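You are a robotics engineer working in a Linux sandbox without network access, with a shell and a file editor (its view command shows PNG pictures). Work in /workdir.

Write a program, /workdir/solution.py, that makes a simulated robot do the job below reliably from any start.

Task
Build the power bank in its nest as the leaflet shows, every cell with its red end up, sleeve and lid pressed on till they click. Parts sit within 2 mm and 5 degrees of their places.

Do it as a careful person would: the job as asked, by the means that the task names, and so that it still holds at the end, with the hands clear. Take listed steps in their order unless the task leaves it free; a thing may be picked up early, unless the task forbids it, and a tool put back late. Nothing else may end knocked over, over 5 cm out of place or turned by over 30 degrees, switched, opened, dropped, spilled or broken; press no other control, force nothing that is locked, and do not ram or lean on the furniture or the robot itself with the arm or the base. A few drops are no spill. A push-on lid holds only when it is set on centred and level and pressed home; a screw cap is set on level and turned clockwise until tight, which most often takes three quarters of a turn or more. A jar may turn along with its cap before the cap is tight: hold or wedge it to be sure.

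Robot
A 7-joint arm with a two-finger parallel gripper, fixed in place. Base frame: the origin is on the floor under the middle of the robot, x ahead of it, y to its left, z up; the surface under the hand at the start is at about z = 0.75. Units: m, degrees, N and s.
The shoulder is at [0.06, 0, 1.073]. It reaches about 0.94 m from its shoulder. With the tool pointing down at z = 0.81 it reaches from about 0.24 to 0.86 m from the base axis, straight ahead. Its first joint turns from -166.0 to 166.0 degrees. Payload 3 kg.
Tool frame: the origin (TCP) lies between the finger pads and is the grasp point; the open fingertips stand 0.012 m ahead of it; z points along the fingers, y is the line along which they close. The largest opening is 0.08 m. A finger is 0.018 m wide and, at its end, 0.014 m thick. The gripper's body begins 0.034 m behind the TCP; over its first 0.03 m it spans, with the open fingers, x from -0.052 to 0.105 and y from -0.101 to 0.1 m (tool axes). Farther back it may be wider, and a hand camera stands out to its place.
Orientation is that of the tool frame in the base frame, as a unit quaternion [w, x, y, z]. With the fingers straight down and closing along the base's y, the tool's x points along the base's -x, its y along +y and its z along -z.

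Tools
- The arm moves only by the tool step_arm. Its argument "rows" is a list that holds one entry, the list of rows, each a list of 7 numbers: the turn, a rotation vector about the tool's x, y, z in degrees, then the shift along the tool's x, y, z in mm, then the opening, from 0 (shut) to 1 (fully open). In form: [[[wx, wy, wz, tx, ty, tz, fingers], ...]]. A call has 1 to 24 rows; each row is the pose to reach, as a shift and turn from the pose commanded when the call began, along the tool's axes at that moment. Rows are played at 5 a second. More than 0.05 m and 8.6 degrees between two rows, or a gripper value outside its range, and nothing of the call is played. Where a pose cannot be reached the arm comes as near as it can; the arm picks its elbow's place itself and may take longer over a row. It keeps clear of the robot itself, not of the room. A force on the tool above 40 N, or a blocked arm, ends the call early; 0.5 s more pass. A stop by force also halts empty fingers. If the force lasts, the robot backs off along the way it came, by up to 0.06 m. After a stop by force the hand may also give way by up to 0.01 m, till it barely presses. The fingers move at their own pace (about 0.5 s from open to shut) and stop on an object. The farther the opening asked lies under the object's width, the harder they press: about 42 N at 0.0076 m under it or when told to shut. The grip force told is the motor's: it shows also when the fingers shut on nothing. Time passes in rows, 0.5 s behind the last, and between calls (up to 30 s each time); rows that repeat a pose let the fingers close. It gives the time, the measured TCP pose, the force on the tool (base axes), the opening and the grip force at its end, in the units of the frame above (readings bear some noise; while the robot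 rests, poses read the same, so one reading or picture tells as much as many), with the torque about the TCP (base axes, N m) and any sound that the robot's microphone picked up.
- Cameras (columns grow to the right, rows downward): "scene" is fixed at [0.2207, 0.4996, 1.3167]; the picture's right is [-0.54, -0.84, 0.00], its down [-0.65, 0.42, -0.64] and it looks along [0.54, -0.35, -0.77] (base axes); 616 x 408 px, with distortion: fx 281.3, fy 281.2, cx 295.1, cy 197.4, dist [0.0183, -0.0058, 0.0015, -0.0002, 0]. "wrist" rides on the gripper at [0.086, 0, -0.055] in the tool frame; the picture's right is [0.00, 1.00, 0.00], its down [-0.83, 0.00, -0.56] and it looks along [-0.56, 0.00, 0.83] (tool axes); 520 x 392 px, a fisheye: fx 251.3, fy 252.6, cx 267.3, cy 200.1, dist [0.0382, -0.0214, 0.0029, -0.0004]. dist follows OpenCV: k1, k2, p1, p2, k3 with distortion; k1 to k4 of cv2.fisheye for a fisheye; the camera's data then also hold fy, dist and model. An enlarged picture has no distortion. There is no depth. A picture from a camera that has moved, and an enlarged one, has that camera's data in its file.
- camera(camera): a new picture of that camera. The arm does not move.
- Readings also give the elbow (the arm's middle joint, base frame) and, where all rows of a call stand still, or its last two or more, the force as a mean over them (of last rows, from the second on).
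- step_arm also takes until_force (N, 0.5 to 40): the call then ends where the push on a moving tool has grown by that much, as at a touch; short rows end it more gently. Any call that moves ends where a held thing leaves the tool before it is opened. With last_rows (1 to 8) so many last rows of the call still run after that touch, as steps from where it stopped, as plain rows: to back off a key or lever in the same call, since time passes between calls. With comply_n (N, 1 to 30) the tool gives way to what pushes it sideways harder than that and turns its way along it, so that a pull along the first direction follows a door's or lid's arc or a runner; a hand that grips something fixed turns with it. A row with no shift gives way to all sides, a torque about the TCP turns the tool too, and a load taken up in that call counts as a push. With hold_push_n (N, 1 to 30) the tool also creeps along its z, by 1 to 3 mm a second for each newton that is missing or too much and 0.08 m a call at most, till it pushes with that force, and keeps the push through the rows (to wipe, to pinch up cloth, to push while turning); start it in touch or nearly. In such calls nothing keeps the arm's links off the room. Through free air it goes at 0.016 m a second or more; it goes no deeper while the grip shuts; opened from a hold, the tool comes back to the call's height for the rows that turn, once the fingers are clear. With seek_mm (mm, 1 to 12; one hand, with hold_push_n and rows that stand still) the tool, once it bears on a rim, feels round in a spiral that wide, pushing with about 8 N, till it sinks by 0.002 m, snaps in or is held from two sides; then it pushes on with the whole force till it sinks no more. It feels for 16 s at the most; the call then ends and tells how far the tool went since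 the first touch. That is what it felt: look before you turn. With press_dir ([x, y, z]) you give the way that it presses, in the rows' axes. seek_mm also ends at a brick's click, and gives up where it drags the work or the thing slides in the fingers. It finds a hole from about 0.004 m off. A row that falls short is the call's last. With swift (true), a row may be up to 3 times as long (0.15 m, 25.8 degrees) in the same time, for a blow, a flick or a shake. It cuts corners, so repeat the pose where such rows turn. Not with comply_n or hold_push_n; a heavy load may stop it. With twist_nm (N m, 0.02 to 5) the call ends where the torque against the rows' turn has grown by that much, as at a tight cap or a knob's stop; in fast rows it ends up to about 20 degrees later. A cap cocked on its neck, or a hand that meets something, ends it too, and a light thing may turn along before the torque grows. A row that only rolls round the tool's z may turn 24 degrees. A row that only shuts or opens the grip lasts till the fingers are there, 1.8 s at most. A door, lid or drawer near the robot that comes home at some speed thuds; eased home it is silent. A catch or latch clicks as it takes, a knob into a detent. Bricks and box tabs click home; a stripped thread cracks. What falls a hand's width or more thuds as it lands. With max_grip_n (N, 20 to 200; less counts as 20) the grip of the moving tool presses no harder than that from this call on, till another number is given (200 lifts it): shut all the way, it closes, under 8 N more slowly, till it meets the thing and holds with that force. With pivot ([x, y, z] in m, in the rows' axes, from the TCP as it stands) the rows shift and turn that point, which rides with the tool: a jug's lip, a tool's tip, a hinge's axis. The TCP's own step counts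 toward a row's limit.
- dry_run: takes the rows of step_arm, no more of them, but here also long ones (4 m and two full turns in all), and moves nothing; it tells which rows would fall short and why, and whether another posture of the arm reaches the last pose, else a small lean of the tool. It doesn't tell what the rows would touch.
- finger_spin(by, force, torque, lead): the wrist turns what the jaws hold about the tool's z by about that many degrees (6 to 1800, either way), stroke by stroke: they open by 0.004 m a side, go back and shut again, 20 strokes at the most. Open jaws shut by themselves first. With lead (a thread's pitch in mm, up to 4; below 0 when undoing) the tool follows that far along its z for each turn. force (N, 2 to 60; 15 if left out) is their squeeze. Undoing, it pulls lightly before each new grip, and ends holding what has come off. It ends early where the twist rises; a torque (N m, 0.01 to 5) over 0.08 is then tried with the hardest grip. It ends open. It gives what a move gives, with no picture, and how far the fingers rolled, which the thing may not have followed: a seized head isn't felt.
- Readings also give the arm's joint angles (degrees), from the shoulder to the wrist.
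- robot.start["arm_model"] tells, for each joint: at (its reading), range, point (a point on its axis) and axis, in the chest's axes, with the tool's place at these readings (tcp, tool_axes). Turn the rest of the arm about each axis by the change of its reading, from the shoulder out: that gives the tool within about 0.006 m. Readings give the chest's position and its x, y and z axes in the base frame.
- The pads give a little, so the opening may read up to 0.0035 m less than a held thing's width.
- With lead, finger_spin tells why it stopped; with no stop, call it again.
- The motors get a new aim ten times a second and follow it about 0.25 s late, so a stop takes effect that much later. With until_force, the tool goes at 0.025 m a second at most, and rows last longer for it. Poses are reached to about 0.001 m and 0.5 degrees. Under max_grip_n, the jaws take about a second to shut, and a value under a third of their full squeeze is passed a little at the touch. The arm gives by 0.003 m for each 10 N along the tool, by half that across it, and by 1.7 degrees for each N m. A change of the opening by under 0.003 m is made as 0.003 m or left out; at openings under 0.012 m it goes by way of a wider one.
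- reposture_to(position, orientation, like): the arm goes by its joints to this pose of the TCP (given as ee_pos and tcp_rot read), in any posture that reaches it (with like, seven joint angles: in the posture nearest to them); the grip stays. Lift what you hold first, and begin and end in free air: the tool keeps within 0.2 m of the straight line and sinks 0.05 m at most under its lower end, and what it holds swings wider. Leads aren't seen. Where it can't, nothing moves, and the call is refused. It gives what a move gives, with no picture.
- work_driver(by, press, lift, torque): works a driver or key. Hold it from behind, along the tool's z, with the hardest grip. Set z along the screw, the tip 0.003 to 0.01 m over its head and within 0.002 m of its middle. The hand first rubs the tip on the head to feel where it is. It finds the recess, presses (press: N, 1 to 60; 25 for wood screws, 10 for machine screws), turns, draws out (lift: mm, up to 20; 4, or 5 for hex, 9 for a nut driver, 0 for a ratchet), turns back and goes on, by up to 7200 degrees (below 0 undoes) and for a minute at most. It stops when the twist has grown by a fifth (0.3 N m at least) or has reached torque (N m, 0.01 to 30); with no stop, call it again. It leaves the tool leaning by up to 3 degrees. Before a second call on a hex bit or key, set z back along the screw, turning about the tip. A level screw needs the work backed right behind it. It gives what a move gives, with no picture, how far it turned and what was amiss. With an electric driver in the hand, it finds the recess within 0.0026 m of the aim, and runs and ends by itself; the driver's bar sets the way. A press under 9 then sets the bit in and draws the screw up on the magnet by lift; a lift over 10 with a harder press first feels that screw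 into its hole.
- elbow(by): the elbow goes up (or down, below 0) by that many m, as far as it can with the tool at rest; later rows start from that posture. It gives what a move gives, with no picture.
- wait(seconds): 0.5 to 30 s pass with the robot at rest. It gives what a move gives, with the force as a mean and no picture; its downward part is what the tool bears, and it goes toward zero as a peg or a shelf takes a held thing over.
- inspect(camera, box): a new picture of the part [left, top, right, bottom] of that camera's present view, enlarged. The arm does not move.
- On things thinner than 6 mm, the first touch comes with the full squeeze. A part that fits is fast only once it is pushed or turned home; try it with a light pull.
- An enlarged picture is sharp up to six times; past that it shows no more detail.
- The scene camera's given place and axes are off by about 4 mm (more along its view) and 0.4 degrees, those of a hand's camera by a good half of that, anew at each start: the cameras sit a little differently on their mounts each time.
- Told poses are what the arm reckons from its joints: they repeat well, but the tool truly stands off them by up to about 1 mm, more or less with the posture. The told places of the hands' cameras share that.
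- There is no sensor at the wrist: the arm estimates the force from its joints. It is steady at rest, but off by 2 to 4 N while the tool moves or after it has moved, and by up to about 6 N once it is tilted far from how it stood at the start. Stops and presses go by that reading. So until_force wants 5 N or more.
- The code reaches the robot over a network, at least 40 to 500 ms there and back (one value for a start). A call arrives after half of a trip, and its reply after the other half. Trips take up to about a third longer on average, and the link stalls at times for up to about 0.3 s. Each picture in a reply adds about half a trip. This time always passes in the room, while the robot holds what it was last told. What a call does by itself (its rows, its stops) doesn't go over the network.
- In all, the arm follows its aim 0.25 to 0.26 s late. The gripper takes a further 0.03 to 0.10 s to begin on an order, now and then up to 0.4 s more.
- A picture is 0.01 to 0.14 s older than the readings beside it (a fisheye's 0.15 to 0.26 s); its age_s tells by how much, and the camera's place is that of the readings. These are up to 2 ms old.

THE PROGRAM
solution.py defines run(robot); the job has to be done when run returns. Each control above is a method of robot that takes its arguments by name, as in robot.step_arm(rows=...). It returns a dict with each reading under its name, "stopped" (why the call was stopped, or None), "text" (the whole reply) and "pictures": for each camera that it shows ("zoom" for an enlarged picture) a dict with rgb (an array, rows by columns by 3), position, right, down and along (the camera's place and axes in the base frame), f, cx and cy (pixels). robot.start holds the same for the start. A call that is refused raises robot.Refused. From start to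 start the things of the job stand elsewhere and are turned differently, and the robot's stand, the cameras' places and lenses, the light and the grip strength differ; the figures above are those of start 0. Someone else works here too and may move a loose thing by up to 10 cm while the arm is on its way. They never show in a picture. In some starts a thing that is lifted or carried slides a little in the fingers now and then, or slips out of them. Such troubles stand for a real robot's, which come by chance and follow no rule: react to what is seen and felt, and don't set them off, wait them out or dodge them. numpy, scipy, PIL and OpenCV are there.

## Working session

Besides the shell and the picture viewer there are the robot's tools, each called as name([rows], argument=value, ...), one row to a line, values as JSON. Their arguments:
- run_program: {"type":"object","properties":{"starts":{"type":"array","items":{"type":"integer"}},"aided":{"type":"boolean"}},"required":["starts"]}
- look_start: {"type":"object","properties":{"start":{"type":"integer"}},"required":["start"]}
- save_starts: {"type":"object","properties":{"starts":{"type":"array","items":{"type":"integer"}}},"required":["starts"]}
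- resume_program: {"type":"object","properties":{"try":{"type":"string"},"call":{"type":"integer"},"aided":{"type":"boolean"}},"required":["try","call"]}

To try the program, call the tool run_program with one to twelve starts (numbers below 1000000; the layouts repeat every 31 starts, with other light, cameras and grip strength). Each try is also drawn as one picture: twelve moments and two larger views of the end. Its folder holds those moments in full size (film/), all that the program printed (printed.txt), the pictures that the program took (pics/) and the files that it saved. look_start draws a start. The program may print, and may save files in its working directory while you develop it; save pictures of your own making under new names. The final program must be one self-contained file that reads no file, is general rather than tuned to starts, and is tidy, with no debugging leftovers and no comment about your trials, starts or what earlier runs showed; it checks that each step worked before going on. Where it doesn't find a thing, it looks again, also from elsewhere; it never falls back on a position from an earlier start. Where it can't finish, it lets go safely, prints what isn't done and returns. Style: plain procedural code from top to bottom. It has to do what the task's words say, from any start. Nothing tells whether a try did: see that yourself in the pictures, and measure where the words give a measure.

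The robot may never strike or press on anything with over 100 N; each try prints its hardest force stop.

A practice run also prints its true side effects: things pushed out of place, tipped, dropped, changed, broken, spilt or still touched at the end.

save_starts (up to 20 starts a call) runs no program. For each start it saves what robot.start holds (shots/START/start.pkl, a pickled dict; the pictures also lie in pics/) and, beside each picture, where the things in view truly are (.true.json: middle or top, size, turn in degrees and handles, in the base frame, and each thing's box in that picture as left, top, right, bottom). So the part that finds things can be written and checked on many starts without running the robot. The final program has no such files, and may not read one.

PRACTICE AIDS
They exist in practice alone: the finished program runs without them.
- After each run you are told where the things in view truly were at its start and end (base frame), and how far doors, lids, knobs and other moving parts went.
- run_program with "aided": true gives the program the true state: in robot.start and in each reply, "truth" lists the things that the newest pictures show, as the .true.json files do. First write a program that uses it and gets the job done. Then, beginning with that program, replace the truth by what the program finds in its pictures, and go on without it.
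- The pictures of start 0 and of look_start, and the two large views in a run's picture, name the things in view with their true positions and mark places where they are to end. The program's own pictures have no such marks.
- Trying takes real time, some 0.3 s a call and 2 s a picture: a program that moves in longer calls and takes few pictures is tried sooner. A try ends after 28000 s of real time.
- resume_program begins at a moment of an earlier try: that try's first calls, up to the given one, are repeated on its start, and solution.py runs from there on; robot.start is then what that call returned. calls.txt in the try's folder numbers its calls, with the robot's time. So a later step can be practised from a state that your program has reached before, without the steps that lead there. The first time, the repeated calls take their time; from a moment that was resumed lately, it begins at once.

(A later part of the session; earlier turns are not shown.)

run_program(starts=[284,285,286,287,288,289,290,291,292,293,294,295])

```text
start 284: the program ran to its end; ended at 1470 s after 798 calls; force stops 0; side effects: none; picture: runs/029_start284/film.png
truly, at the start (base frame, m): contact plate middle [0.74, 0.4, 0.762], turned -90.0 degrees; cell spacer middle [0.598, 0.536, 0.76], turned 14.0 degrees; battery cell middle [0.625, 0.445, 0.763], turned -90.0 degrees; battery cell middle [0.625, 0.411, 0.763], turned -90.0 degrees; battery cell middle [0.625, 0.377, 0.763], turned -90.0 degrees; battery cell middle [0.625, 0.343, 0.763], turned -90.0 degrees; battery cell middle [0.625, 0.309, 0.763], turned -90.0 degrees; battery cell middle [0.625, 0.275, 0.763], turned -90.0 degrees; contact cap middle [0.885, 0.325, 0.756], turned 99.0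 degrees; socket board middle [0.593, 0.215, 0.758], turned 38.0 degrees; metal sleeve middle [0.701, 0.024, 0.776], turned -22.0 degrees; power bank lid middle [0.884, 0.223, 0.755], turned 149.0 degrees
truly, at the end (base frame, m): socket board middle [0.766, 0.236, 0.836], turned 90.0 degrees; metal sleeve middle [0.765, 0.235, 0.804], turned -90.0 degrees; power bank lid middle [0.765, 0.235, 0.84], turned -90.0 degrees; power bank foot middle [0.765, 0.235, 0.762], turned -90.0 degrees; leaflet middle [1.073, 0.246, 0.883], turned -87.0 degrees
Done: the power bank is built.

start 285: the program ran to its end; ended at 1531 s after 845 calls; force stops 0; side effects: none; picture: runs/029_start285/film.png
truly, at the start (base frame, m): contact plate middle [0.59, 0.5, 0.762], turned -90.0 degrees; cell spacer middle [0.714, 0.361, 0.76], turned 76.0 degrees; battery cell middle [0.475, 0.545, 0.763], turned -90.0 degrees; battery cell middle [0.475, 0.511, 0.763], turned -90.0 degrees; battery cell middle [0.475, 0.477, 0.763], turned -90.0 degrees; battery cell middle [0.475, 0.443, 0.763], turned -90.0 degrees; battery cell middle [0.475, 0.409, 0.763], turned -90.0 degrees; battery cell middle [0.475, 0.375, 0.763], turned -90.0 degrees; contact cap middle [0.687, 0.074, 0.756], turned -164.0 degrees; socket board middle [0.511, 0.124, 0.758], turned -35.0 degrees; metal sleeve middle [0.462, 0.258, 0.776], turned -177.0 degrees; power bank lid middle [0.675, 0.175, 0.755], turned 92.0 degrees; power bank foot middle [0.615, 0.335, 0.762], turned -90.0 degrees
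truly, at the end (base frame, m): socket board middle [0.616, 0.335, 0.836], turned -90.0 degrees; metal sleeve middle [0.615, 0.335, 0.804], turned -90.0 degrees; power bank lid middle [0.615, 0.335, 0.84], turned 90.0 degrees; power bank foot middle [0.615, 0.335, 0.762], turned -90.0 degrees; leaflet middle [0.937, 0.313, 0.883], turned -94.0 degrees
Trouble: the cell slipped out of the fingers.
Trouble: the sleeve can't be made out in the hand.
Trouble: the sleeve is not where it was.
Done: the power bank is built.

start 286: the program ran to its end; ended at 1594 s after 821 calls; force stops 0; side effects: none; picture: runs/029_start286/film.png
truly, at the start (base frame, m): contact plate middle [0.099, 0.665, 0.762], turned -45.0 degrees; cell spacer middle [0.118, 0.754, 0.76], turned 136.0 degrees; battery cell middle [-0.014, 0.615, 0.763], turned -45.0 degrees; battery cell middle [0.01, 0.591, 0.763], turned -45.0 degrees; battery cell middle [0.034, 0.567, 0.763], turned -45.0 degrees; battery cell middle [0.058, 0.543, 0.763], turned -45.0 degrees; battery cell middle [0.082, 0.519, 0.763], turned -45.0 degrees; battery cell middle [0.106, 0.495, 0.763], turned -45.0 degrees; contact cap middle [0.401, 0.517, 0.756], turned 75.0 degrees; socket board middle [0.345, 0.638, 0.758], turned -76.0 degrees; metal sleeve middle [0.223, 0.389, 0.776], turned -41.0 degrees; power bank lid middle [0.393, 0.357, 0.755], turned -122.0 degrees; power bank foot middle [0.233, 0.566, 0.762], turned -45.0 degrees
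truly, at the end (base frame, m): socket board middle [0.234, 0.567, 0.836], turned 135.0 degrees; metal sleeve middle [0.233, 0.566, 0.804], turned -45.0 degrees; power bank lid middle [0.233, 0.566, 0.84], turned -45.0 degrees; power bank foot middle [0.233, 0.566, 0.762], turned -45.0 degrees; leaflet middle [0.432, 0.784, 0.883], turned -45.0 degrees
Trouble: the cap was not gripped.
Done: the power bank is built.

start 287: the program ran to its end; ended at 1584 s after 832 calls; force stops 0; side effects: none; picture: runs/029_start287/film.png
truly, at the start (base frame, m): contact plate middle [0.74, 0.35, 0.762], turned -90.0 degrees; cell spacer middle [0.851, 0.072, 0.76], turned 77.0 degrees; battery cell middle [0.625, 0.395, 0.763], turned -90.0 degrees; battery cell middle [0.625, 0.361, 0.763], turned -90.0 degrees; battery cell middle [0.625, 0.327, 0.763], turned -90.0 degrees; battery cell middle [0.625, 0.293, 0.763], turned -90.0 degrees; battery cell middle [0.625, 0.259, 0.763], turned -90.0 degrees; battery cell middle [0.625, 0.225, 0.763], turned -90.0 degrees; contact cap middle [0.798, -0.062, 0.756], turned 21.0 degrees; socket board middle [0.817, 0.306, 0.758], turned -93.0 degrees; metal sleeve middle [0.735, 0.04, 0.776], turned -138.0 degrees; power bank lid middle [0.599, -0.039, 0.755], turned -63.0 degrees; charger box middle [0.61, -0.243, 0.786], turned -87.0 degrees; charger box middle [0.672, -0.243, 0.786], turned -83.0 degrees; power bank foot middle [0.765, 0.185, 0.762], turned -90.0 degrees
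truly, at the end (base frame, m): socket board middle [0.766, 0.186, 0.836], turned -90.0 degrees; metal sleeve middle [0.765, 0.185, 0.804], turned -90.0 degrees; power bank lid middle [0.765, 0.185, 0.84], turned 90.0 degrees; power bank foot middle [0.765, 0.185, 0.762], turned -90.0 degrees; leaflet middle [1.026, 0.207, 0.883], turned -83.0 degrees
Trouble: the board is not where it was.
Done: the power bank is built.

start 288: the program ran to its end; ended at 1445 s after 763 calls; force stops 0; side effects: none; picture: runs/029_start288/film.png
truly, at the start (base frame, m): contact plate middle [0.64, 0.35, 0.762], turned -90.0 degrees; cell spacer middle [0.782, 0.28, 0.76], turned 18.0 degrees; battery cell middle [0.525, 0.396, 0.763], turned -90.0 degrees; battery cell middle [0.525, 0.361, 0.763], turned -90.0 degrees; battery cell middle [0.525, 0.327, 0.763], turned -90.0 degrees; battery cell middle [0.525, 0.294, 0.763], turned -90.0 degrees; battery cell middle [0.525, 0.259, 0.763], turned -90.0 degrees; battery cell middle [0.525, 0.226, 0.763], turned -90.0 degrees; contact cap middle [0.518, 0.111, 0.756], turned 177.0 degrees; socket board middle [0.606, 0.038, 0.758], turned -64.0 degrees; metal sleeve middle [0.5, -0.086, 0.777], turned 126.0 degrees; power bank lid middle [0.687, -0.065, 0.755], turned 117.0 degrees
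truly, at the end (base frame, m): socket board middle [0.666, 0.186, 0.836], turned 90.0 degrees; metal sleeve middle [0.665, 0.185, 0.804], turned 90.0 degrees; power bank lid middle [0.665, 0.185, 0.84], turned -90.0 degrees; power bank foot middle [0.665, 0.185, 0.762], turned -90.0 degrees; leaflet middle [0.974, 0.171, 0.883], turned -80.0 degrees
Done: the power bank is built.

start 289: the program ran to its end; ended at 1606 s after 912 calls; force stops 0; side effects: none; picture: runs/029_start289/film.png
truly, at the start (base frame, m): contact plate middle [0.64, 0.5, 0.762], turned -90.0 degrees; cell spacer middle [0.701, 0.597, 0.76], turned -45.0 degrees; battery cell middle [0.525, 0.545, 0.763], turned -90.0 degrees; battery cell middle [0.525, 0.511, 0.763], turned -90.0 degrees; battery cell middle [0.525, 0.477, 0.763], turned -90.0 degrees; battery cell middle [0.525, 0.443, 0.763], turned -90.0 degrees; battery cell middle [0.525, 0.409, 0.763], turned -90.0 degrees; battery cell middle [0.525, 0.375, 0.763], turned -90.0 degrees; contact cap middle [0.662, 0.2, 0.756], turned -74.0 degrees; socket board middle [0.75, 0.426, 0.758], turned 37.0 degrees; metal sleeve middle [0.557, 0.204, 0.776], turned -108.0 degrees; power bank lid middle [0.553, 0.111, 0.755], turned -179.0 degrees; power bank foot middle [0.665, 0.335, 0.762], turned -90.0 degrees; charger box middle [0.51, -0.093, 0.786], turned -87.0 degrees; charger box middle [0.572, -0.093, 0.786], turned -83.0 degrees; charger box middle [0.634, -0.093, 0.786], turned -86.0 degrees
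truly, at the end (base frame, m): socket board middle [0.665, 0.335, 0.836], turned -90.0 degrees; metal sleeve middle [0.665, 0.335, 0.804], turned -90.0 degrees; power bank lid middle [0.665, 0.335, 0.84], turned 90.0 degrees; power bank foot middle [0.665, 0.335, 0.762], turned -90.0 degrees; leaflet middle [0.991, 0.336, 0.883], turned -88.0 degrees
Trouble: the cell slipped out of the fingers.
Trouble: the cell slipped out of the fingers.
Done: the power bank is built.

start 290: the program ran to its end; ended at 1432 s after 810 calls; force stops 0; side effects: none; picture: runs/029_start290/film.png
truly, at the start (base frame, m): contact plate middle [0.69, 0.45, 0.762], turned -90.0 degrees; cell spacer middle [0.798, 0.424, 0.76], turned 111.0 degrees; battery cell middle [0.575, 0.495, 0.763], turned -90.0 degrees; battery cell middle [0.575, 0.461, 0.763], turned -90.0 degrees; battery cell middle [0.575, 0.427, 0.763], turned -90.0 degrees; battery cell middle [0.575, 0.393, 0.763], turned -90.0 degrees; battery cell middle [0.575, 0.359, 0.763], turned -90.0 degrees; battery cell middle [0.575, 0.325, 0.763], turned -90.0 degrees; contact cap middle [0.806, 0.172, 0.756], turned 98.0 degrees; socket board middle [0.693, 0.147, 0.758], turned -61.0 degrees; metal sleeve middle [0.557, 0.222, 0.776], turned 148.0 degrees; power bank lid middle [0.594, 0.093, 0.755], turned 91.0 degrees; charger box middle [0.56, -0.143, 0.786], turned -87.0 degrees
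truly, at the end (base frame, m): socket board middle [0.716, 0.286, 0.836], turned -90.0 degrees; metal sleeve middle [0.715, 0.285, 0.804], turned -90.0 degrees; power bank lid middle [0.715, 0.285, 0.84], turned 90.0 degrees; power bank foot middle [0.715, 0.285, 0.762], turned -90.0 degrees; leaflet middle [0.99, 0.306, 0.883], turned -91.0 degrees
Done: the power bank is built.

start 291: the program ran to its end; ended at 1724 s after 874 calls; force stops 0; side effects: none; picture: runs/029_start291/film.png
truly, at the start (base frame, m): contact plate middle [0.69, 0.45, 0.762], turned -90.0 degrees; cell spacer middle [0.751, 0.169, 0.76], turned -152.0 degrees; battery cell middle [0.575, 0.495, 0.763], turned -90.0 degrees; battery cell middle [0.575, 0.461, 0.763], turned -90.0 degrees; battery cell middle [0.575, 0.427, 0.763], turned -90.0 degrees; battery cell middle [0.575, 0.393, 0.763], turned -90.0 degrees; battery cell middle [0.575, 0.359, 0.763], turned -90.0 degrees; battery cell middle [0.575, 0.325, 0.763], turned -90.0 degrees; contact cap middle [0.822, 0.265, 0.756], turned -180.0 degrees; socket board middle [0.764, 0.397, 0.758], turned 85.0 degrees; metal sleeve middle [0.554, 0.102, 0.776], turned 65.0 degrees; power bank lid middle [0.719, 0.068, 0.755], turned -162.0 degrees; charger box middle [0.56, -0.143, 0.786], turned -87.0 degrees; charger box middle [0.622, -0.143, 0.786], turned -83.0 degrees
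truly, at the end (base frame, m): socket board middle [0.716, 0.286, 0.836], turned -90.0 degrees; metal sleeve middle [0.715, 0.285, 0.804], turned -90.0 degrees; power bank lid middle [0.715, 0.285, 0.84], turned -90.0 degrees; power bank foot middle [0.715, 0.285, 0.762], turned -90.0 degrees; leaflet middle [1.03, 0.284, 0.883], turned -85.0 degrees
Trouble: the cell slipped out of the fingers.
Trouble: the cell slipped out of the fingers.
Trouble: the cell slipped out of the fingers.
Trouble: the sleeve slipped out of the fingers.
Done: the power bank is built.

start 292: the program ran to its end; ended at 1402 s after 772 calls; force stops 0; side effects: none; picture: runs/029_start292/film.png
truly, at the start (base frame, m): contact plate middle [0.64, 0.35, 0.762], turned -90.0 degrees; cell spacer middle [0.598, 0.484, 0.76], turned -157.0 degrees; battery cell middle [0.525, 0.395, 0.763], turned -90.0 degrees; battery cell middle [0.525, 0.361, 0.763], turned -90.0 degrees; battery cell middle [0.525, 0.327, 0.763], turned -90.0 degrees; battery cell middle [0.525, 0.293, 0.763], turned -90.0 degrees; battery cell middle [0.525, 0.259, 0.763], turned -90.0 degrees; battery cell middle [0.525, 0.225, 0.763], turned -90.0 degrees; contact cap middle [0.69, 0.059, 0.756], turned 77.0 degrees; socket board middle [0.702, -0.033, 0.758], turned -164.0 degrees; metal sleeve middle [0.579, 0.05, 0.776], turned 162.0 degrees; power bank lid middle [0.473, 0.047, 0.755], turned -91.0 degrees; power bank foot middle [0.665, 0.185, 0.762], turned -90.0 degrees
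truly, at the end (base frame, m): socket board middle [0.666, 0.185, 0.836], turned -90.0 degrees; metal sleeve middle [0.665, 0.185, 0.804], turned -90.0 degrees; power bank lid middle [0.665, 0.185, 0.84], turned -90.0 degrees; power bank foot middle [0.665, 0.185, 0.762], turned -90.0 degrees; leaflet middle [0.952, 0.188, 0.883], turned -107.0 degrees
Trouble: the spacer is not where it was.
Done: the power bank is built.

start 293: the program ran to its end; ended at 1362 s after 786 calls; force stops 0; side effects: none; picture: runs/029_start293/film.png
truly, at the start (base frame, m): contact plate middle [0.69, 0.4, 0.762], turned -90.0 degrees; cell spacer middle [0.692, 0.533, 0.76], turned -8.0 degrees; battery cell middle [0.575, 0.445, 0.763], turned -90.0 degrees; battery cell middle [0.575, 0.411, 0.763], turned -90.0 degrees; battery cell middle [0.575, 0.377, 0.763], turned -90.0 degrees; battery cell middle [0.575, 0.343, 0.763], turned -90.0 degrees; battery cell middle [0.575, 0.309, 0.763], turned -90.0 degrees; battery cell middle [0.572, 0.275, 0.763], turned -90.0 degrees; contact cap middle [0.8, 0.249, 0.756], turned 118.0 degrees; socket board middle [0.813, 0.148, 0.758], turned -91.0 degrees; metal sleeve middle [0.778, 0.037, 0.776], turned -98.0 degrees; power bank lid middle [0.579, 0.083, 0.755], turned 61.0 degrees; power bank foot middle [0.715, 0.235, 0.762], turned -90.0 degrees
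truly, at the end (base frame, m): socket board middle [0.715, 0.235, 0.836], turned 90.0 degrees; metal sleeve middle [0.715, 0.235, 0.804], turned 90.0 degrees; power bank lid middle [0.715, 0.235, 0.84], turned 90.0 degrees; power bank foot middle [0.715, 0.235, 0.762], turned -90.0 degrees; leaflet middle [0.961, 0.264, 0.883], turned -88.0 degrees
Done: the power bank is built.

start 294: the program ran to its end; ended at 1220 s after 767 calls; force stops 0; side effects: none; picture: runs/029_start294/film.png
truly, at the start (base frame, m): contact plate middle [0.69, 0.4, 0.762], turned -90.0 degrees; cell spacer middle [0.78, 0.385, 0.76], turned -179.0 degrees; battery cell middle [0.575, 0.445, 0.763], turned -90.0 degrees; battery cell middle [0.575, 0.411, 0.763], turned -90.0 degrees; battery cell middle [0.575, 0.377, 0.763], turned -90.0 degrees; battery cell middle [0.575, 0.343, 0.763], turned -90.0 degrees; battery cell middle [0.575, 0.309, 0.763], turned -90.0 degrees; battery cell middle [0.575, 0.275, 0.763], turned -90.0 degrees; contact cap middle [0.566, 0.195, 0.756], turned 53.0 degrees; socket board middle [0.528, 0.004, 0.758], turned 16.0 degrees; metal sleeve middle [0.576, 0.097, 0.776], turned 86.0 degrees; power bank lid middle [0.743, 0.042, 0.755], turned 70.0 degrees; power bank foot middle [0.715, 0.235, 0.762], turned -90.0 degrees
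truly, at the end (base frame, m): socket board middle [0.716, 0.236, 0.836], turned 90.0 degrees; metal sleeve middle [0.715, 0.235, 0.804], turned -90.0 degrees; power bank lid middle [0.715, 0.235, 0.84], turned 90.0 degrees; power bank foot middle [0.715, 0.235, 0.762], turned -90.0 degrees; leaflet middle [0.968, 0.247, 0.883], turned -86.0 degrees
Done: the power bank is built.

start 295: the program ran to its end; ended at 1299 s after 743 calls; force stops 0; side effects: none; picture: runs/029_start295/film.png
truly, at the start (base frame, m): contact plate middle [0.687, 0.401, 0.762], turned -89.0 degrees; cell spacer middle [0.775, 0.112, 0.76], turned 86.0 degrees; battery cell middle [0.575, 0.445, 0.763], turned -90.0 degrees; battery cell middle [0.575, 0.411, 0.763], turned -90.0 degrees; battery cell middle [0.575, 0.377, 0.763], turned -90.0 degrees; battery cell middle [0.575, 0.343, 0.763], turned -90.0 degrees; battery cell middle [0.575, 0.309, 0.763], turned -90.0 degrees; battery cell middle [0.575, 0.275, 0.763], turned -90.0 degrees; contact cap middle [0.747, 0.018, 0.756], turned -43.0 degrees; socket board middle [0.523, 0.034, 0.758], turned 28.0 degrees; metal sleeve middle [0.608, 0.149, 0.776], turned -81.0 degrees; power bank lid middle [0.626, 0.037, 0.755], turned 169.0 degrees; charger box middle [0.56, -0.193, 0.786], turned -87.0 degrees; charger box middle [0.622, -0.193, 0.786], turned -83.0 degrees; power bank foot middle [0.715, 0.235, 0.762], turned -90.0 degrees
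truly, at the end (base frame, m): socket board middle [0.715, 0.235, 0.836], turned 90.0 degrees; metal sleeve middle [0.715, 0.235, 0.804], turned -90.0 degrees; power bank lid middle [0.715, 0.235, 0.84], turned -90.0 degrees; power bank foot middle [0.715, 0.235, 0.762], turned -90.0 degrees; leaflet middle [0.991, 0.204, 0.883], turned -91.0 degrees
Done: the power bank is built.
```

```bash
cd /workdir; python dev/redends.py 029; cat runs/029_start285/printed.txt; python - <<'E'
import glob,cv2,numpy as np
fs=sorted(glob.glob('/workdir/runs/029_start285/pics/*_zoom.png'),key=lambda f:int(f.split('/')[-1].split('_')[0]))
fs=fs[-30:-6]
T=[]
for f in fs:
    im=cv2.imread(f);s=220/max(im.shape[:2]);im=cv2.resize(im,None,fx=s,fy=s,interpolation=cv2.INTER_AREA)
    t=np.zeros((220,220,3),np.uint8);t[:im.shape[0],:im.shape[1]]=im;cv2.putText(t,f.split('/')[-1][:4],(4,18),0,.6,(0,255,0),2);T.append(t)
cv2.imwrite('/workdir/pics/b.png',np.vstack([np.hstack(T[i:i+6]) for i in range(0,24,6)]))
E
```

```text
Trouble: the cell slipped out of the fingers.
Trouble: the sleeve can't be made out in the hand.
Trouble: the sleeve is not where it was.
Done: the power bank is built.
```

View /workdir/pics/a.png

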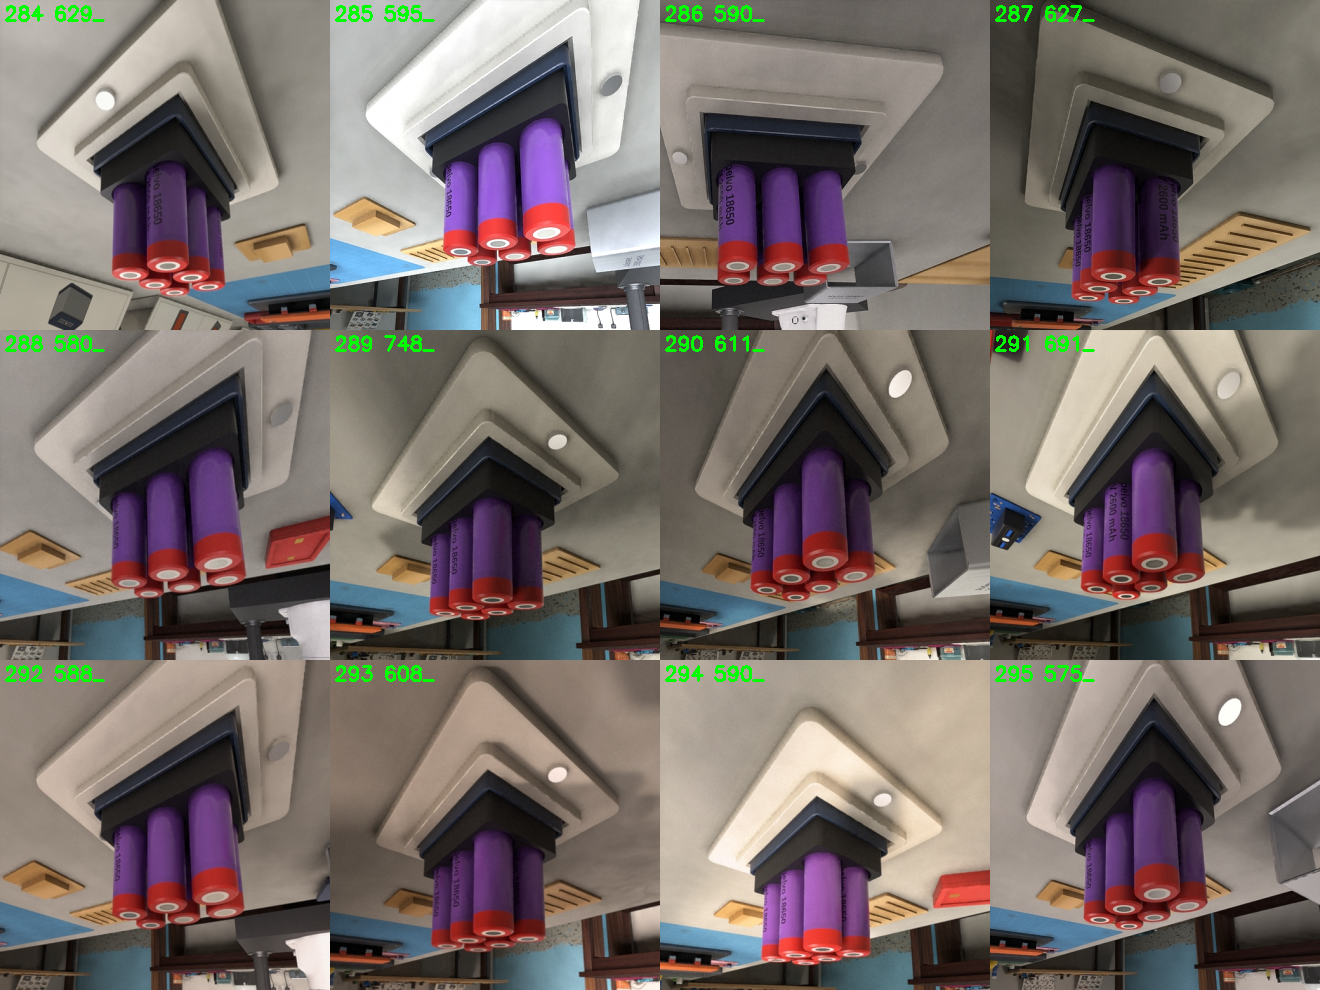

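View /workdir/pics/b.png

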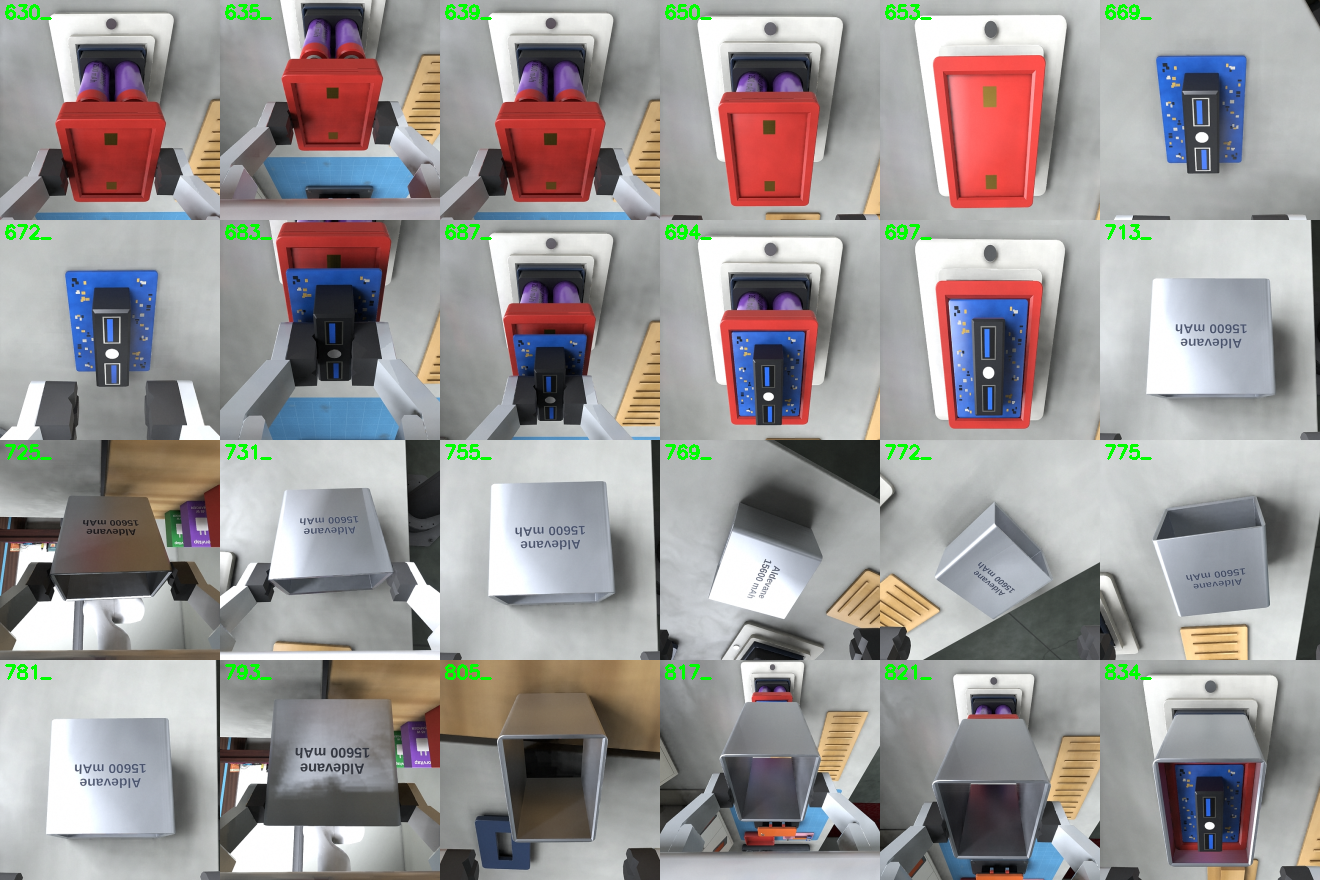

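```bash
cd /workdir; md5sum solution.py
```

```text
80f4707f1477de411bc838a9fb6e0e0d  solution.py
```

run_program(starts=[296,297,298,299,300,301,302,303,304,305,306,307])

```text
start 296: the program ran to its end; ended at 1321 s after 765 calls; force stops 0; side effects: none; picture: runs/030_start296/film.png
truly, at the start (base frame, m): contact plate middle [0.59, 0.45, 0.762], turned -90.0 degrees; cell spacer middle [0.453, 0.164, 0.76], turned -167.0 degrees; battery cell middle [0.475, 0.495, 0.763], turned -90.0 degrees; battery cell middle [0.475, 0.461, 0.763], turned -90.0 degrees; battery cell middle [0.475, 0.427, 0.763], turned -90.0 degrees; battery cell middle [0.475, 0.393, 0.763], turned -90.0 degrees; battery cell middle [0.475, 0.359, 0.763], turned -90.0 degrees; battery cell middle [0.475, 0.325, 0.763], turned -90.0 degrees; contact cap middle [0.719, 0.085, 0.756], turned 32.0 degrees; socket board middle [0.704, 0.389, 0.758], turned 70.0 degrees; metal sleeve middle [0.608, 0.147, 0.776], turned -83.0 degrees; power bank lid middle [0.486, 0.065, 0.755], turned -60.0 degrees; power bank foot middle [0.615, 0.285, 0.762], turned -90.0 degrees; charger box middle [0.46, -0.143, 0.786], turned -87.0 degrees; charger box middle [0.522, -0.143, 0.786], turned -83.0 degrees
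truly, at the end (base frame, m): socket board middle [0.615, 0.286, 0.836], turned 90.0 degrees; metal sleeve middle [0.615, 0.285, 0.804], turned -90.0 degrees; power bank lid middle [0.615, 0.285, 0.84], turned 90.0 degrees; power bank foot middle [0.615, 0.285, 0.762], turned -90.0 degrees; leaflet middle [0.883, 0.284, 0.883], turned -88.0 degrees
Trouble: the cap is not where it was.
Done: the power bank is built.

start 297: the program ran to its end; ended at 1381 s after 813 calls; force stops 0; side effects: none; picture: runs/030_start297/film.png
truly, at the start (base frame, m): contact plate middle [0.69, 0.4, 0.762], turned -90.0 degrees; cell spacer middle [0.744, 0.487, 0.76], turned 23.0 degrees; battery cell middle [0.575, 0.445, 0.763], turned -90.0 degrees; battery cell middle [0.575, 0.411, 0.763], turned -90.0 degrees; battery cell middle [0.575, 0.377, 0.763], turned -90.0 degrees; battery cell middle [0.575, 0.343, 0.763], turned -90.0 degrees; battery cell middle [0.575, 0.309, 0.763], turned -90.0 degrees; battery cell middle [0.575, 0.275, 0.763], turned -90.0 degrees; contact cap middle [0.665, 0.322, 0.756], turned 179.0 degrees; socket board middle [0.697, -0.012, 0.758], turned 1.0 degrees; metal sleeve middle [0.543, 0.185, 0.776], turned -116.0 degrees; power bank lid middle [0.695, 0.07, 0.755], turned -87.0 degrees; charger box middle [0.56, -0.193, 0.786], turned -87.0 degrees; charger box middle [0.622, -0.193, 0.786], turned -83.0 degrees; charger box middle [0.684, -0.193, 0.786], turned -86.0 degrees; charger box middle [0.746, -0.193, 0.786], turned -93.0 degrees
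truly, at the end (base frame, m): socket board middle [0.716, 0.236, 0.836], turned -91.0 degrees; metal sleeve middle [0.715, 0.235, 0.804], turned -90.0 degrees; power bank lid middle [0.715, 0.235, 0.84], turned -90.0 degrees; power bank foot middle [0.715, 0.235, 0.762], turned -90.0 degrees; leaflet middle [1.037, 0.259, 0.883], turned -91.0 degrees
Trouble: the spacer is not where it was.
Trouble: the cell slipped out of the fingers.
Done: the power bank is built.

start 298: the program ran to its end; ended at 1475 s after 812 calls; force stops 0; side effects: none; picture: runs/030_start298/film.png
truly, at the start (base frame, m): contact plate middle [0.69, 0.4, 0.762], turned -90.0 degrees; cell spacer middle [0.808, 0.336, 0.76], turned -151.0 degrees; battery cell middle [0.575, 0.445, 0.763], turned -90.0 degrees; battery cell middle [0.575, 0.411, 0.763], turned -90.0 degrees; battery cell middle [0.575, 0.377, 0.763], turned -90.0 degrees; battery cell middle [0.575, 0.343, 0.763], turned -90.0 degrees; battery cell middle [0.575, 0.309, 0.763], turned -90.0 degrees; battery cell middle [0.575, 0.275, 0.763], turned -90.0 degrees; contact cap middle [0.813, 0.05, 0.756], turned 170.0 degrees; socket board middle [0.84, 0.149, 0.758], turned 122.0 degrees; metal sleeve middle [0.524, 0.083, 0.776], turned 139.0 degrees; power bank lid middle [0.686, 0.09, 0.755], turned -94.0 degrees; charger box middle [0.56, -0.193, 0.786], turned -87.0 degrees; charger box middle [0.622, -0.193, 0.786], turned -83.0 degrees; charger box middle [0.684, -0.193, 0.786], turned -86.0 degrees
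truly, at the end (base frame, m): socket board middle [0.715, 0.235, 0.836], turned 90.0 degrees; metal sleeve middle [0.715, 0.235, 0.804], turned -90.0 degrees; power bank lid middle [0.715, 0.235, 0.84], turned -90.0 degrees; power bank foot middle [0.715, 0.235, 0.762], turned -90.0 degrees; leaflet middle [1.005, 0.253, 0.883], turned -97.0 degrees
Trouble: the cap was not gripped.
Done: the power bank is built.

start 299: the program ran to its end; ended at 1350 s after 760 calls; force stops 0; side effects: none; picture: runs/030_start299/film.png
truly, at the start (base frame, m): contact plate middle [0.64, 0.45, 0.762], turned -90.0 degrees; cell spacer middle [0.764, 0.442, 0.76], turned 44.0 degrees; battery cell middle [0.525, 0.496, 0.763], turned -90.0 degrees; battery cell middle [0.525, 0.461, 0.763], turned -90.0 degrees; battery cell middle [0.525, 0.427, 0.763], turned -90.0 degrees; battery cell middle [0.525, 0.394, 0.763], turned -90.0 degrees; battery cell middle [0.525, 0.359, 0.763], turned -90.0 degrees; battery cell middle [0.525, 0.326, 0.763], turned -90.0 degrees; contact cap middle [0.733, 0.07, 0.756], turned 18.0 degrees; socket board middle [0.497, 0.179, 0.758], turned -147.0 degrees; metal sleeve middle [0.706, 0.163, 0.776], turned -92.0 degrees; power bank lid middle [0.583, 0.167, 0.755], turned -81.0 degrees; charger box middle [0.51, -0.143, 0.786], turned -87.0 degrees; charger box middle [0.572, -0.143, 0.786], turned -83.0 degrees; charger box middle [0.634, -0.143, 0.786], turned -86.0 degrees; power bank foot middle [0.665, 0.285, 0.762], turned -90.0 degrees
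truly, at the end (base frame, m): socket board middle [0.665, 0.286, 0.836], turned -90.0 degrees; metal sleeve middle [0.665, 0.285, 0.804], turned -90.0 degrees; power bank lid middle [0.665, 0.285, 0.84], turned -90.0 degrees; power bank foot middle [0.665, 0.285, 0.762], turned -90.0 degrees; leaflet middle [0.929, 0.322, 0.883], turned -89.0 degrees
Done: the power bank is built.

start 300: the program ran to its end; ended at 1490 s after 883 calls; force stops 0; side effects: none; picture: runs/030_start300/film.png
truly, at the start (base frame, m): contact plate middle [0.59, 0.35, 0.762], turned -90.0 degrees; cell spacer middle [0.562, 0.525, 0.76], turned 129.0 degrees; battery cell middle [0.475, 0.395, 0.763], turned -90.0 degrees; battery cell middle [0.475, 0.361, 0.763], turned -90.0 degrees; battery cell middle [0.475, 0.327, 0.763], turned -90.0 degrees; battery cell middle [0.475, 0.293, 0.763], turned -90.0 degrees; battery cell middle [0.475, 0.259, 0.763], turned -90.0 degrees; battery cell middle [0.475, 0.225, 0.763], turned -90.0 degrees; contact cap middle [0.727, 0.283, 0.756], turned -102.0 degrees; socket board middle [0.761, -0.085, 0.758], turned 19.0 degrees; metal sleeve middle [0.637, 0.036, 0.776], turned 135.0 degrees; power bank lid middle [0.436, 0.083, 0.755], turned 76.0 degrees; charger box middle [0.46, -0.243, 0.786], turned -87.0 degrees; charger box middle [0.522, -0.243, 0.786], turned -83.0 degrees; charger box middle [0.584, -0.243, 0.786], turned -86.0 degrees; charger box middle [0.646, -0.243, 0.786], turned -93.0 degrees
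truly, at the end (base frame, m): socket board middle [0.616, 0.185, 0.836], turned 90.0 degrees; metal sleeve middle [0.615, 0.185, 0.804], turned -90.0 degrees; power bank lid middle [0.615, 0.185, 0.84], turned 90.0 degrees; power bank foot middle [0.615, 0.185, 0.762], turned -90.0 degrees; leaflet middle [0.91, 0.183, 0.883], turned -91.0 degrees
Trouble: the cell slipped out of the fingers.
Done: the power bank is built.

start 301: the program ran to its end; ended at 1310 s after 762 calls; force stops 0; side effects: none; picture: runs/030_start301/film.png
truly, at the start (base frame, m): contact plate middle [0.64, 0.55, 0.762], turned -90.0 degrees; cell spacer middle [0.759, 0.499, 0.76], turned 133.0 degrees; battery cell middle [0.525, 0.596, 0.763], turned -90.0 degrees; battery cell middle [0.525, 0.561, 0.763], turned -90.0 degrees; battery cell middle [0.525, 0.527, 0.763], turned -90.0 degrees; battery cell middle [0.525, 0.494, 0.763], turned -90.0 degrees; battery cell middle [0.525, 0.459, 0.763], turned -90.0 degrees; battery cell middle [0.525, 0.426, 0.763], turned -90.0 degrees; contact cap middle [0.73, 0.246, 0.756], turned -148.0 degrees; socket board middle [0.557, 0.326, 0.758], turned 92.0 degrees; metal sleeve middle [0.492, 0.239, 0.776], turned 87.0 degrees; power bank lid middle [0.618, 0.229, 0.755], turned 177.0 degrees
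truly, at the end (base frame, m): socket board middle [0.666, 0.386, 0.836], turned 90.0 degrees; metal sleeve middle [0.665, 0.386, 0.804], turned -90.0 degrees; power bank lid middle [0.665, 0.386, 0.84], turned -90.0 degrees; power bank foot middle [0.665, 0.386, 0.762], turned -90.0 degrees; leaflet middle [0.974, 0.38, 0.883], turned -98.0 degrees
Done: the power bank is built.

start 302: the program ran to its end; ended at 1502 s after 826 calls; force stops 0; side effects: none; picture: runs/030_start302/film.png
truly, at the start (base frame, m): contact plate middle [0.64, 0.5, 0.762], turned -90.0 degrees; cell spacer middle [0.751, 0.475, 0.76], turned 121.0 degrees; battery cell middle [0.525, 0.546, 0.763], turned -90.0 degrees; battery cell middle [0.525, 0.511, 0.763], turned -90.0 degrees; battery cell middle [0.525, 0.477, 0.763], turned -90.0 degrees; battery cell middle [0.525, 0.444, 0.763], turned -90.0 degrees; battery cell middle [0.525, 0.409, 0.763], turned -90.0 degrees; battery cell middle [0.525, 0.376, 0.763], turned -90.0 degrees; contact cap middle [0.694, 0.159, 0.756], turned -80.0 degrees; socket board middle [0.78, 0.311, 0.758], turned -104.0 degrees; metal sleeve middle [0.54, 0.275, 0.776], turned -45.0 degrees; power bank lid middle [0.535, 0.157, 0.755], turned -46.0 degrees
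truly, at the end (base frame, m): socket board middle [0.665, 0.336, 0.836], turned -90.0 degrees; metal sleeve middle [0.665, 0.336, 0.804], turned -90.0 degrees; power bank lid middle [0.665, 0.336, 0.84], turned -90.0 degrees; power bank foot middle [0.665, 0.336, 0.762], turned -90.0 degrees; leaflet middle [0.977, 0.305, 0.883], turned -94.0 degrees
Trouble: the spacer slipped out of the fingers.
Trouble: the board slipped out of the fingers.
Done: the power bank is built.

start 303: the program ran to its end; ended at 1465 s after 858 calls; force stops 0; side effects: none; picture: runs/030_start303/film.png
truly, at the start (base frame, m): contact plate middle [0.69, 0.35, 0.762], turned -90.0 degrees; cell spacer middle [0.808, 0.105, 0.76], turned 93.0 degrees; battery cell middle [0.575, 0.395, 0.763], turned -90.0 degrees; battery cell middle [0.575, 0.361, 0.763], turned -90.0 degrees; battery cell middle [0.575, 0.327, 0.763], turned -90.0 degrees; battery cell middle [0.575, 0.293, 0.763], turned -90.0 degrees; battery cell middle [0.575, 0.259, 0.763], turned -90.0 degrees; battery cell middle [0.575, 0.225, 0.763], turned -90.0 degrees; contact cap middle [0.839, 0.346, 0.756], turned 31.0 degrees; socket board middle [0.672, -0.059, 0.758], turned -169.0 degrees; metal sleeve middle [0.563, 0.038, 0.776], turned 36.0 degrees; power bank lid middle [0.572, -0.081, 0.755], turned 170.0 degrees; power bank foot middle [0.715, 0.185, 0.762], turned -90.0 degrees; charger box middle [0.56, -0.243, 0.786], turned -87.0 degrees; charger box middle [0.622, -0.243, 0.786], turned -83.0 degrees
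truly, at the end (base frame, m): socket board middle [0.716, 0.185, 0.836], turned -90.0 degrees; metal sleeve middle [0.715, 0.185, 0.804], turned -90.0 degrees; power bank lid middle [0.715, 0.185, 0.84], turned 90.0 degrees; power bank foot middle [0.715, 0.185, 0.762], turned -90.0 degrees; leaflet middle [1.021, 0.173, 0.883], turned -98.0 degrees
Trouble: the fingers met something on the way to the cell.
Done: the power bank is built.

start 304: the program ran to its end; ended at 2181 s after 1185 calls; force stops 0; side effects: none; picture: runs/030_start304/film.png
truly, at the start (base frame, m): contact plate middle [0.665, 0.24, 0.762], turned -45.0 degrees; cell spacer middle [0.899, 0.091, 0.76], turned 119.0 degrees; battery cell middle [0.551, 0.191, 0.763], turned -45.0 degrees; battery cell middle [0.576, 0.167, 0.763], turned -45.0 degrees; battery cell middle [0.6, 0.143, 0.763], turned -45.0 degrees; battery cell middle [0.623, 0.119, 0.763], turned -45.0 degrees; battery cell middle [0.648, 0.095, 0.763], turned -45.0 degrees; battery cell middle [0.672, 0.071, 0.763], turned -45.0 degrees; contact cap middle [0.88, -0.05, 0.756], turned -90.0 degrees; socket board middle [0.73, 0.282, 0.758], turned 148.0 degrees; metal sleeve middle [0.761, 0.014, 0.776], turned 131.0 degrees; power bank lid middle [0.798, -0.112, 0.755], turned 89.0 degrees; phone back middle [0.455, 0.464, 0.786], turned -45.0 degrees; phone chassis middle [0.455, 0.464, 0.782], turned -45.0 degrees
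truly, at the end (base frame, m): socket board middle [0.799, 0.142, 0.836], turned 135.0 degrees; metal sleeve middle [0.799, 0.142, 0.804], turned -45.0 degrees; power bank lid middle [0.799, 0.142, 0.84], turned -45.0 degrees; power bank foot middle [0.799, 0.142, 0.762], turned -45.0 degrees; leaflet middle [0.986, 0.302, 0.883], turned -56.0 degrees
Trouble: the spacer slipped out of the fingers.
Trouble: the spacer slipped out of the fingers.
Trouble: the cell slipped out of the fingers.
Trouble: the fingers met something on the way to the cell.
Trouble: the cell slipped out of the fingers.
Trouble: the fingers met something on the way to the cell.
Trouble: the cell slipped out of the fingers.
Trouble: the fingers met something on the way to the cell.
Trouble: the fingers met something on the way to the cell.
Trouble: the fingers met something on the way to the cell.
Trouble: the cell slipped out of the fingers.
Trouble: the lid slipped out of the fingers.
Done: the power bank is built.

start 305: the program ran to its end; ended at 1644 s after 782 calls; force stops 0; side effects: none; picture: runs/030_start305/film.png
truly, at the start (base frame, m): contact plate middle [0.59, 0.4, 0.762], turned -90.0 degrees; cell spacer middle [0.738, 0.371, 0.76], turned -118.0 degrees; battery cell middle [0.475, 0.445, 0.763], turned -90.0 degrees; battery cell middle [0.475, 0.411, 0.763], turned -90.0 degrees; battery cell middle [0.475, 0.377, 0.763], turned -90.0 degrees; battery cell middle [0.475, 0.343, 0.763], turned -90.0 degrees; battery cell middle [0.475, 0.309, 0.763], turned -90.0 degrees; battery cell middle [0.475, 0.275, 0.763], turned -90.0 degrees; contact cap middle [0.762, 0.238, 0.756], turned 25.0 degrees; socket board middle [0.524, 0.088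, 0.758], turned -83.0 degrees; metal sleeve middle [0.499, 0.186, 0.776], turned 17.0 degrees; power bank lid middle [0.717, 0.097, 0.755], turned -165.0 degrees; power bank foot middle [0.615, 0.235, 0.762], turned -90.0 degrees
truly, at the end (base frame, m): socket board middle [0.616, 0.236, 0.836], turned 90.0 degrees; metal sleeve middle [0.615, 0.235, 0.804], turned -90.0 degrees; power bank lid middle [0.615, 0.235, 0.84], turned 90.0 degrees; power bank foot middle [0.615, 0.235, 0.762], turned -90.0 degrees; leaflet middle [0.94, 0.229, 0.883], turned -90.0 degrees
Trouble: the cell slipped out of the fingers.
Done: the power bank is built.

start 306: the program ran to its end; ended at 1387 s after 843 calls; force stops 0; side effects: none; picture: runs/030_start306/film.png
truly, at the start (base frame, m): contact plate middle [0.64, 0.35, 0.762], turned -90.0 degrees; cell spacer middle [0.569, 0.5, 0.76], turned -112.0 degrees; battery cell middle [0.525, 0.396, 0.763], turned -90.0 degrees; battery cell middle [0.525, 0.361, 0.763], turned -90.0 degrees; battery cell middle [0.525, 0.327, 0.763], turned -90.0 degrees; battery cell middle [0.525, 0.294, 0.763], turned -90.0 degrees; battery cell middle [0.525, 0.259, 0.763], turned -90.0 degrees; battery cell middle [0.525, 0.226, 0.763], turned -90.0 degrees; contact cap middle [0.793, 0.107, 0.756], turned -34.0 degrees; socket board middle [0.691, 0.077, 0.758], turned -12.0 degrees; metal sleeve middle [0.572, 0.087, 0.776], turned 113.0 degrees; power bank lid middle [0.789, -0.006, 0.755], turned -14.0 degrees; charger box middle [0.51, -0.243, 0.786], turned -87.0 degrees; charger box middle [0.572, -0.243, 0.786], turned -83.0 degrees; charger box middle [0.634, -0.243, 0.786], turned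 -86.0 degrees; charger box middle [0.696, -0.243, 0.786], turned -93.0 degrees
truly, at the end (base frame, m): socket board middle [0.666, 0.185, 0.836], turned -90.0 degrees; metal sleeve middle [0.665, 0.185, 0.804], turned -90.0 degrees; power bank lid middle [0.665, 0.185, 0.84], turned -90.0 degrees; power bank foot middle [0.665, 0.185, 0.762], turned -90.0 degrees; leaflet middle [0.961, 0.173, 0.883], turned -91.0 degrees
Trouble: the cell slipped out of the fingers.
Done: the power bank is built.

start 307: the program ran to its end; ended at 1376 s after 758 calls; force stops 0; side effects: none; picture: runs/030_start307/film.png
truly, at the start (base frame, m): contact plate middle [0.69, 0.4, 0.762], turned -90.0 degrees; cell spacer middle [0.757, 0.499, 0.76], turned -2.0 degrees; battery cell middle [0.575, 0.445, 0.763], turned -90.0 degrees; battery cell middle [0.575, 0.411, 0.763], turned -90.0 degrees; battery cell middle [0.575, 0.377, 0.763], turned -90.0 degrees; battery cell middle [0.575, 0.343, 0.763], turned -90.0 degrees; battery cell middle [0.575, 0.309, 0.763], turned -90.0 degrees; battery cell middle [0.575, 0.275, 0.763], turned -90.0 degrees; contact cap middle [0.661, 0.036, 0.756], turned -150.0 degrees; socket board middle [0.536, 0.207, 0.758], turned -52.0 degrees; metal sleeve middle [0.785, 0.136, 0.786], turned 177.0 degrees; power bank lid middle [0.551, 0.113, 0.755], turned -61.0 degrees
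truly, at the end (base frame, m): socket board middle [0.716, 0.235, 0.836], turned -90.0 degrees; metal sleeve middle [0.715, 0.235, 0.804], turned -90.0 degrees; power bank lid middle [0.715, 0.235, 0.84], turned -90.0 degrees; power bank foot middle [0.715, 0.235, 0.762], turned -90.0 degrees; leaflet middle [0.977, 0.253, 0.883], turned -83.0 degrees
Trouble: the cell slipped out of the fingers.
Done: the power bank is built.
```

```bash
cd /workdir; python dev/redends.py 030; cat runs/028_*/printed.txt runs/029_*/printed.txt runs/030_*/printed.txt | sort | uniq -c | sort -rn; grep -l slipped runs/028_*/printed.txt runs/029_*/printed.txt runs/030_*/printed.txt | wc -l; grep -v -E "s (step_arm|wait|inspect|camera|reposture_to)$" runs/030_start304/calls.txt | cut -c1-160 | head -70
```

```text
     36 Done: the power bank is built.
     25 Trouble: the cell slipped out of the fingers.
      6 Trouble: the fingers met something on the way to the cell.
      4 Trouble: the spacer slipped out of the fingers.
      4 Trouble: the board slipped out of the fingers.
      3 Trouble: the lid slipped out of the fingers.
      2 Trouble: the spacer is not where it was.
      2 Trouble: the sleeve slipped out of the fingers.
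      2 Trouble: the cap was not gripped.
      2 Trouble: the cap is not where it was.
      1 Trouble: the sleeve is not where it was.
      1 Trouble: the sleeve can't be made out in the hand.
      1 Trouble: the plate slipped out of the fingers.
      1 Trouble: the board was not gripped.
      1 Trouble: the board is not where it was.
17
```

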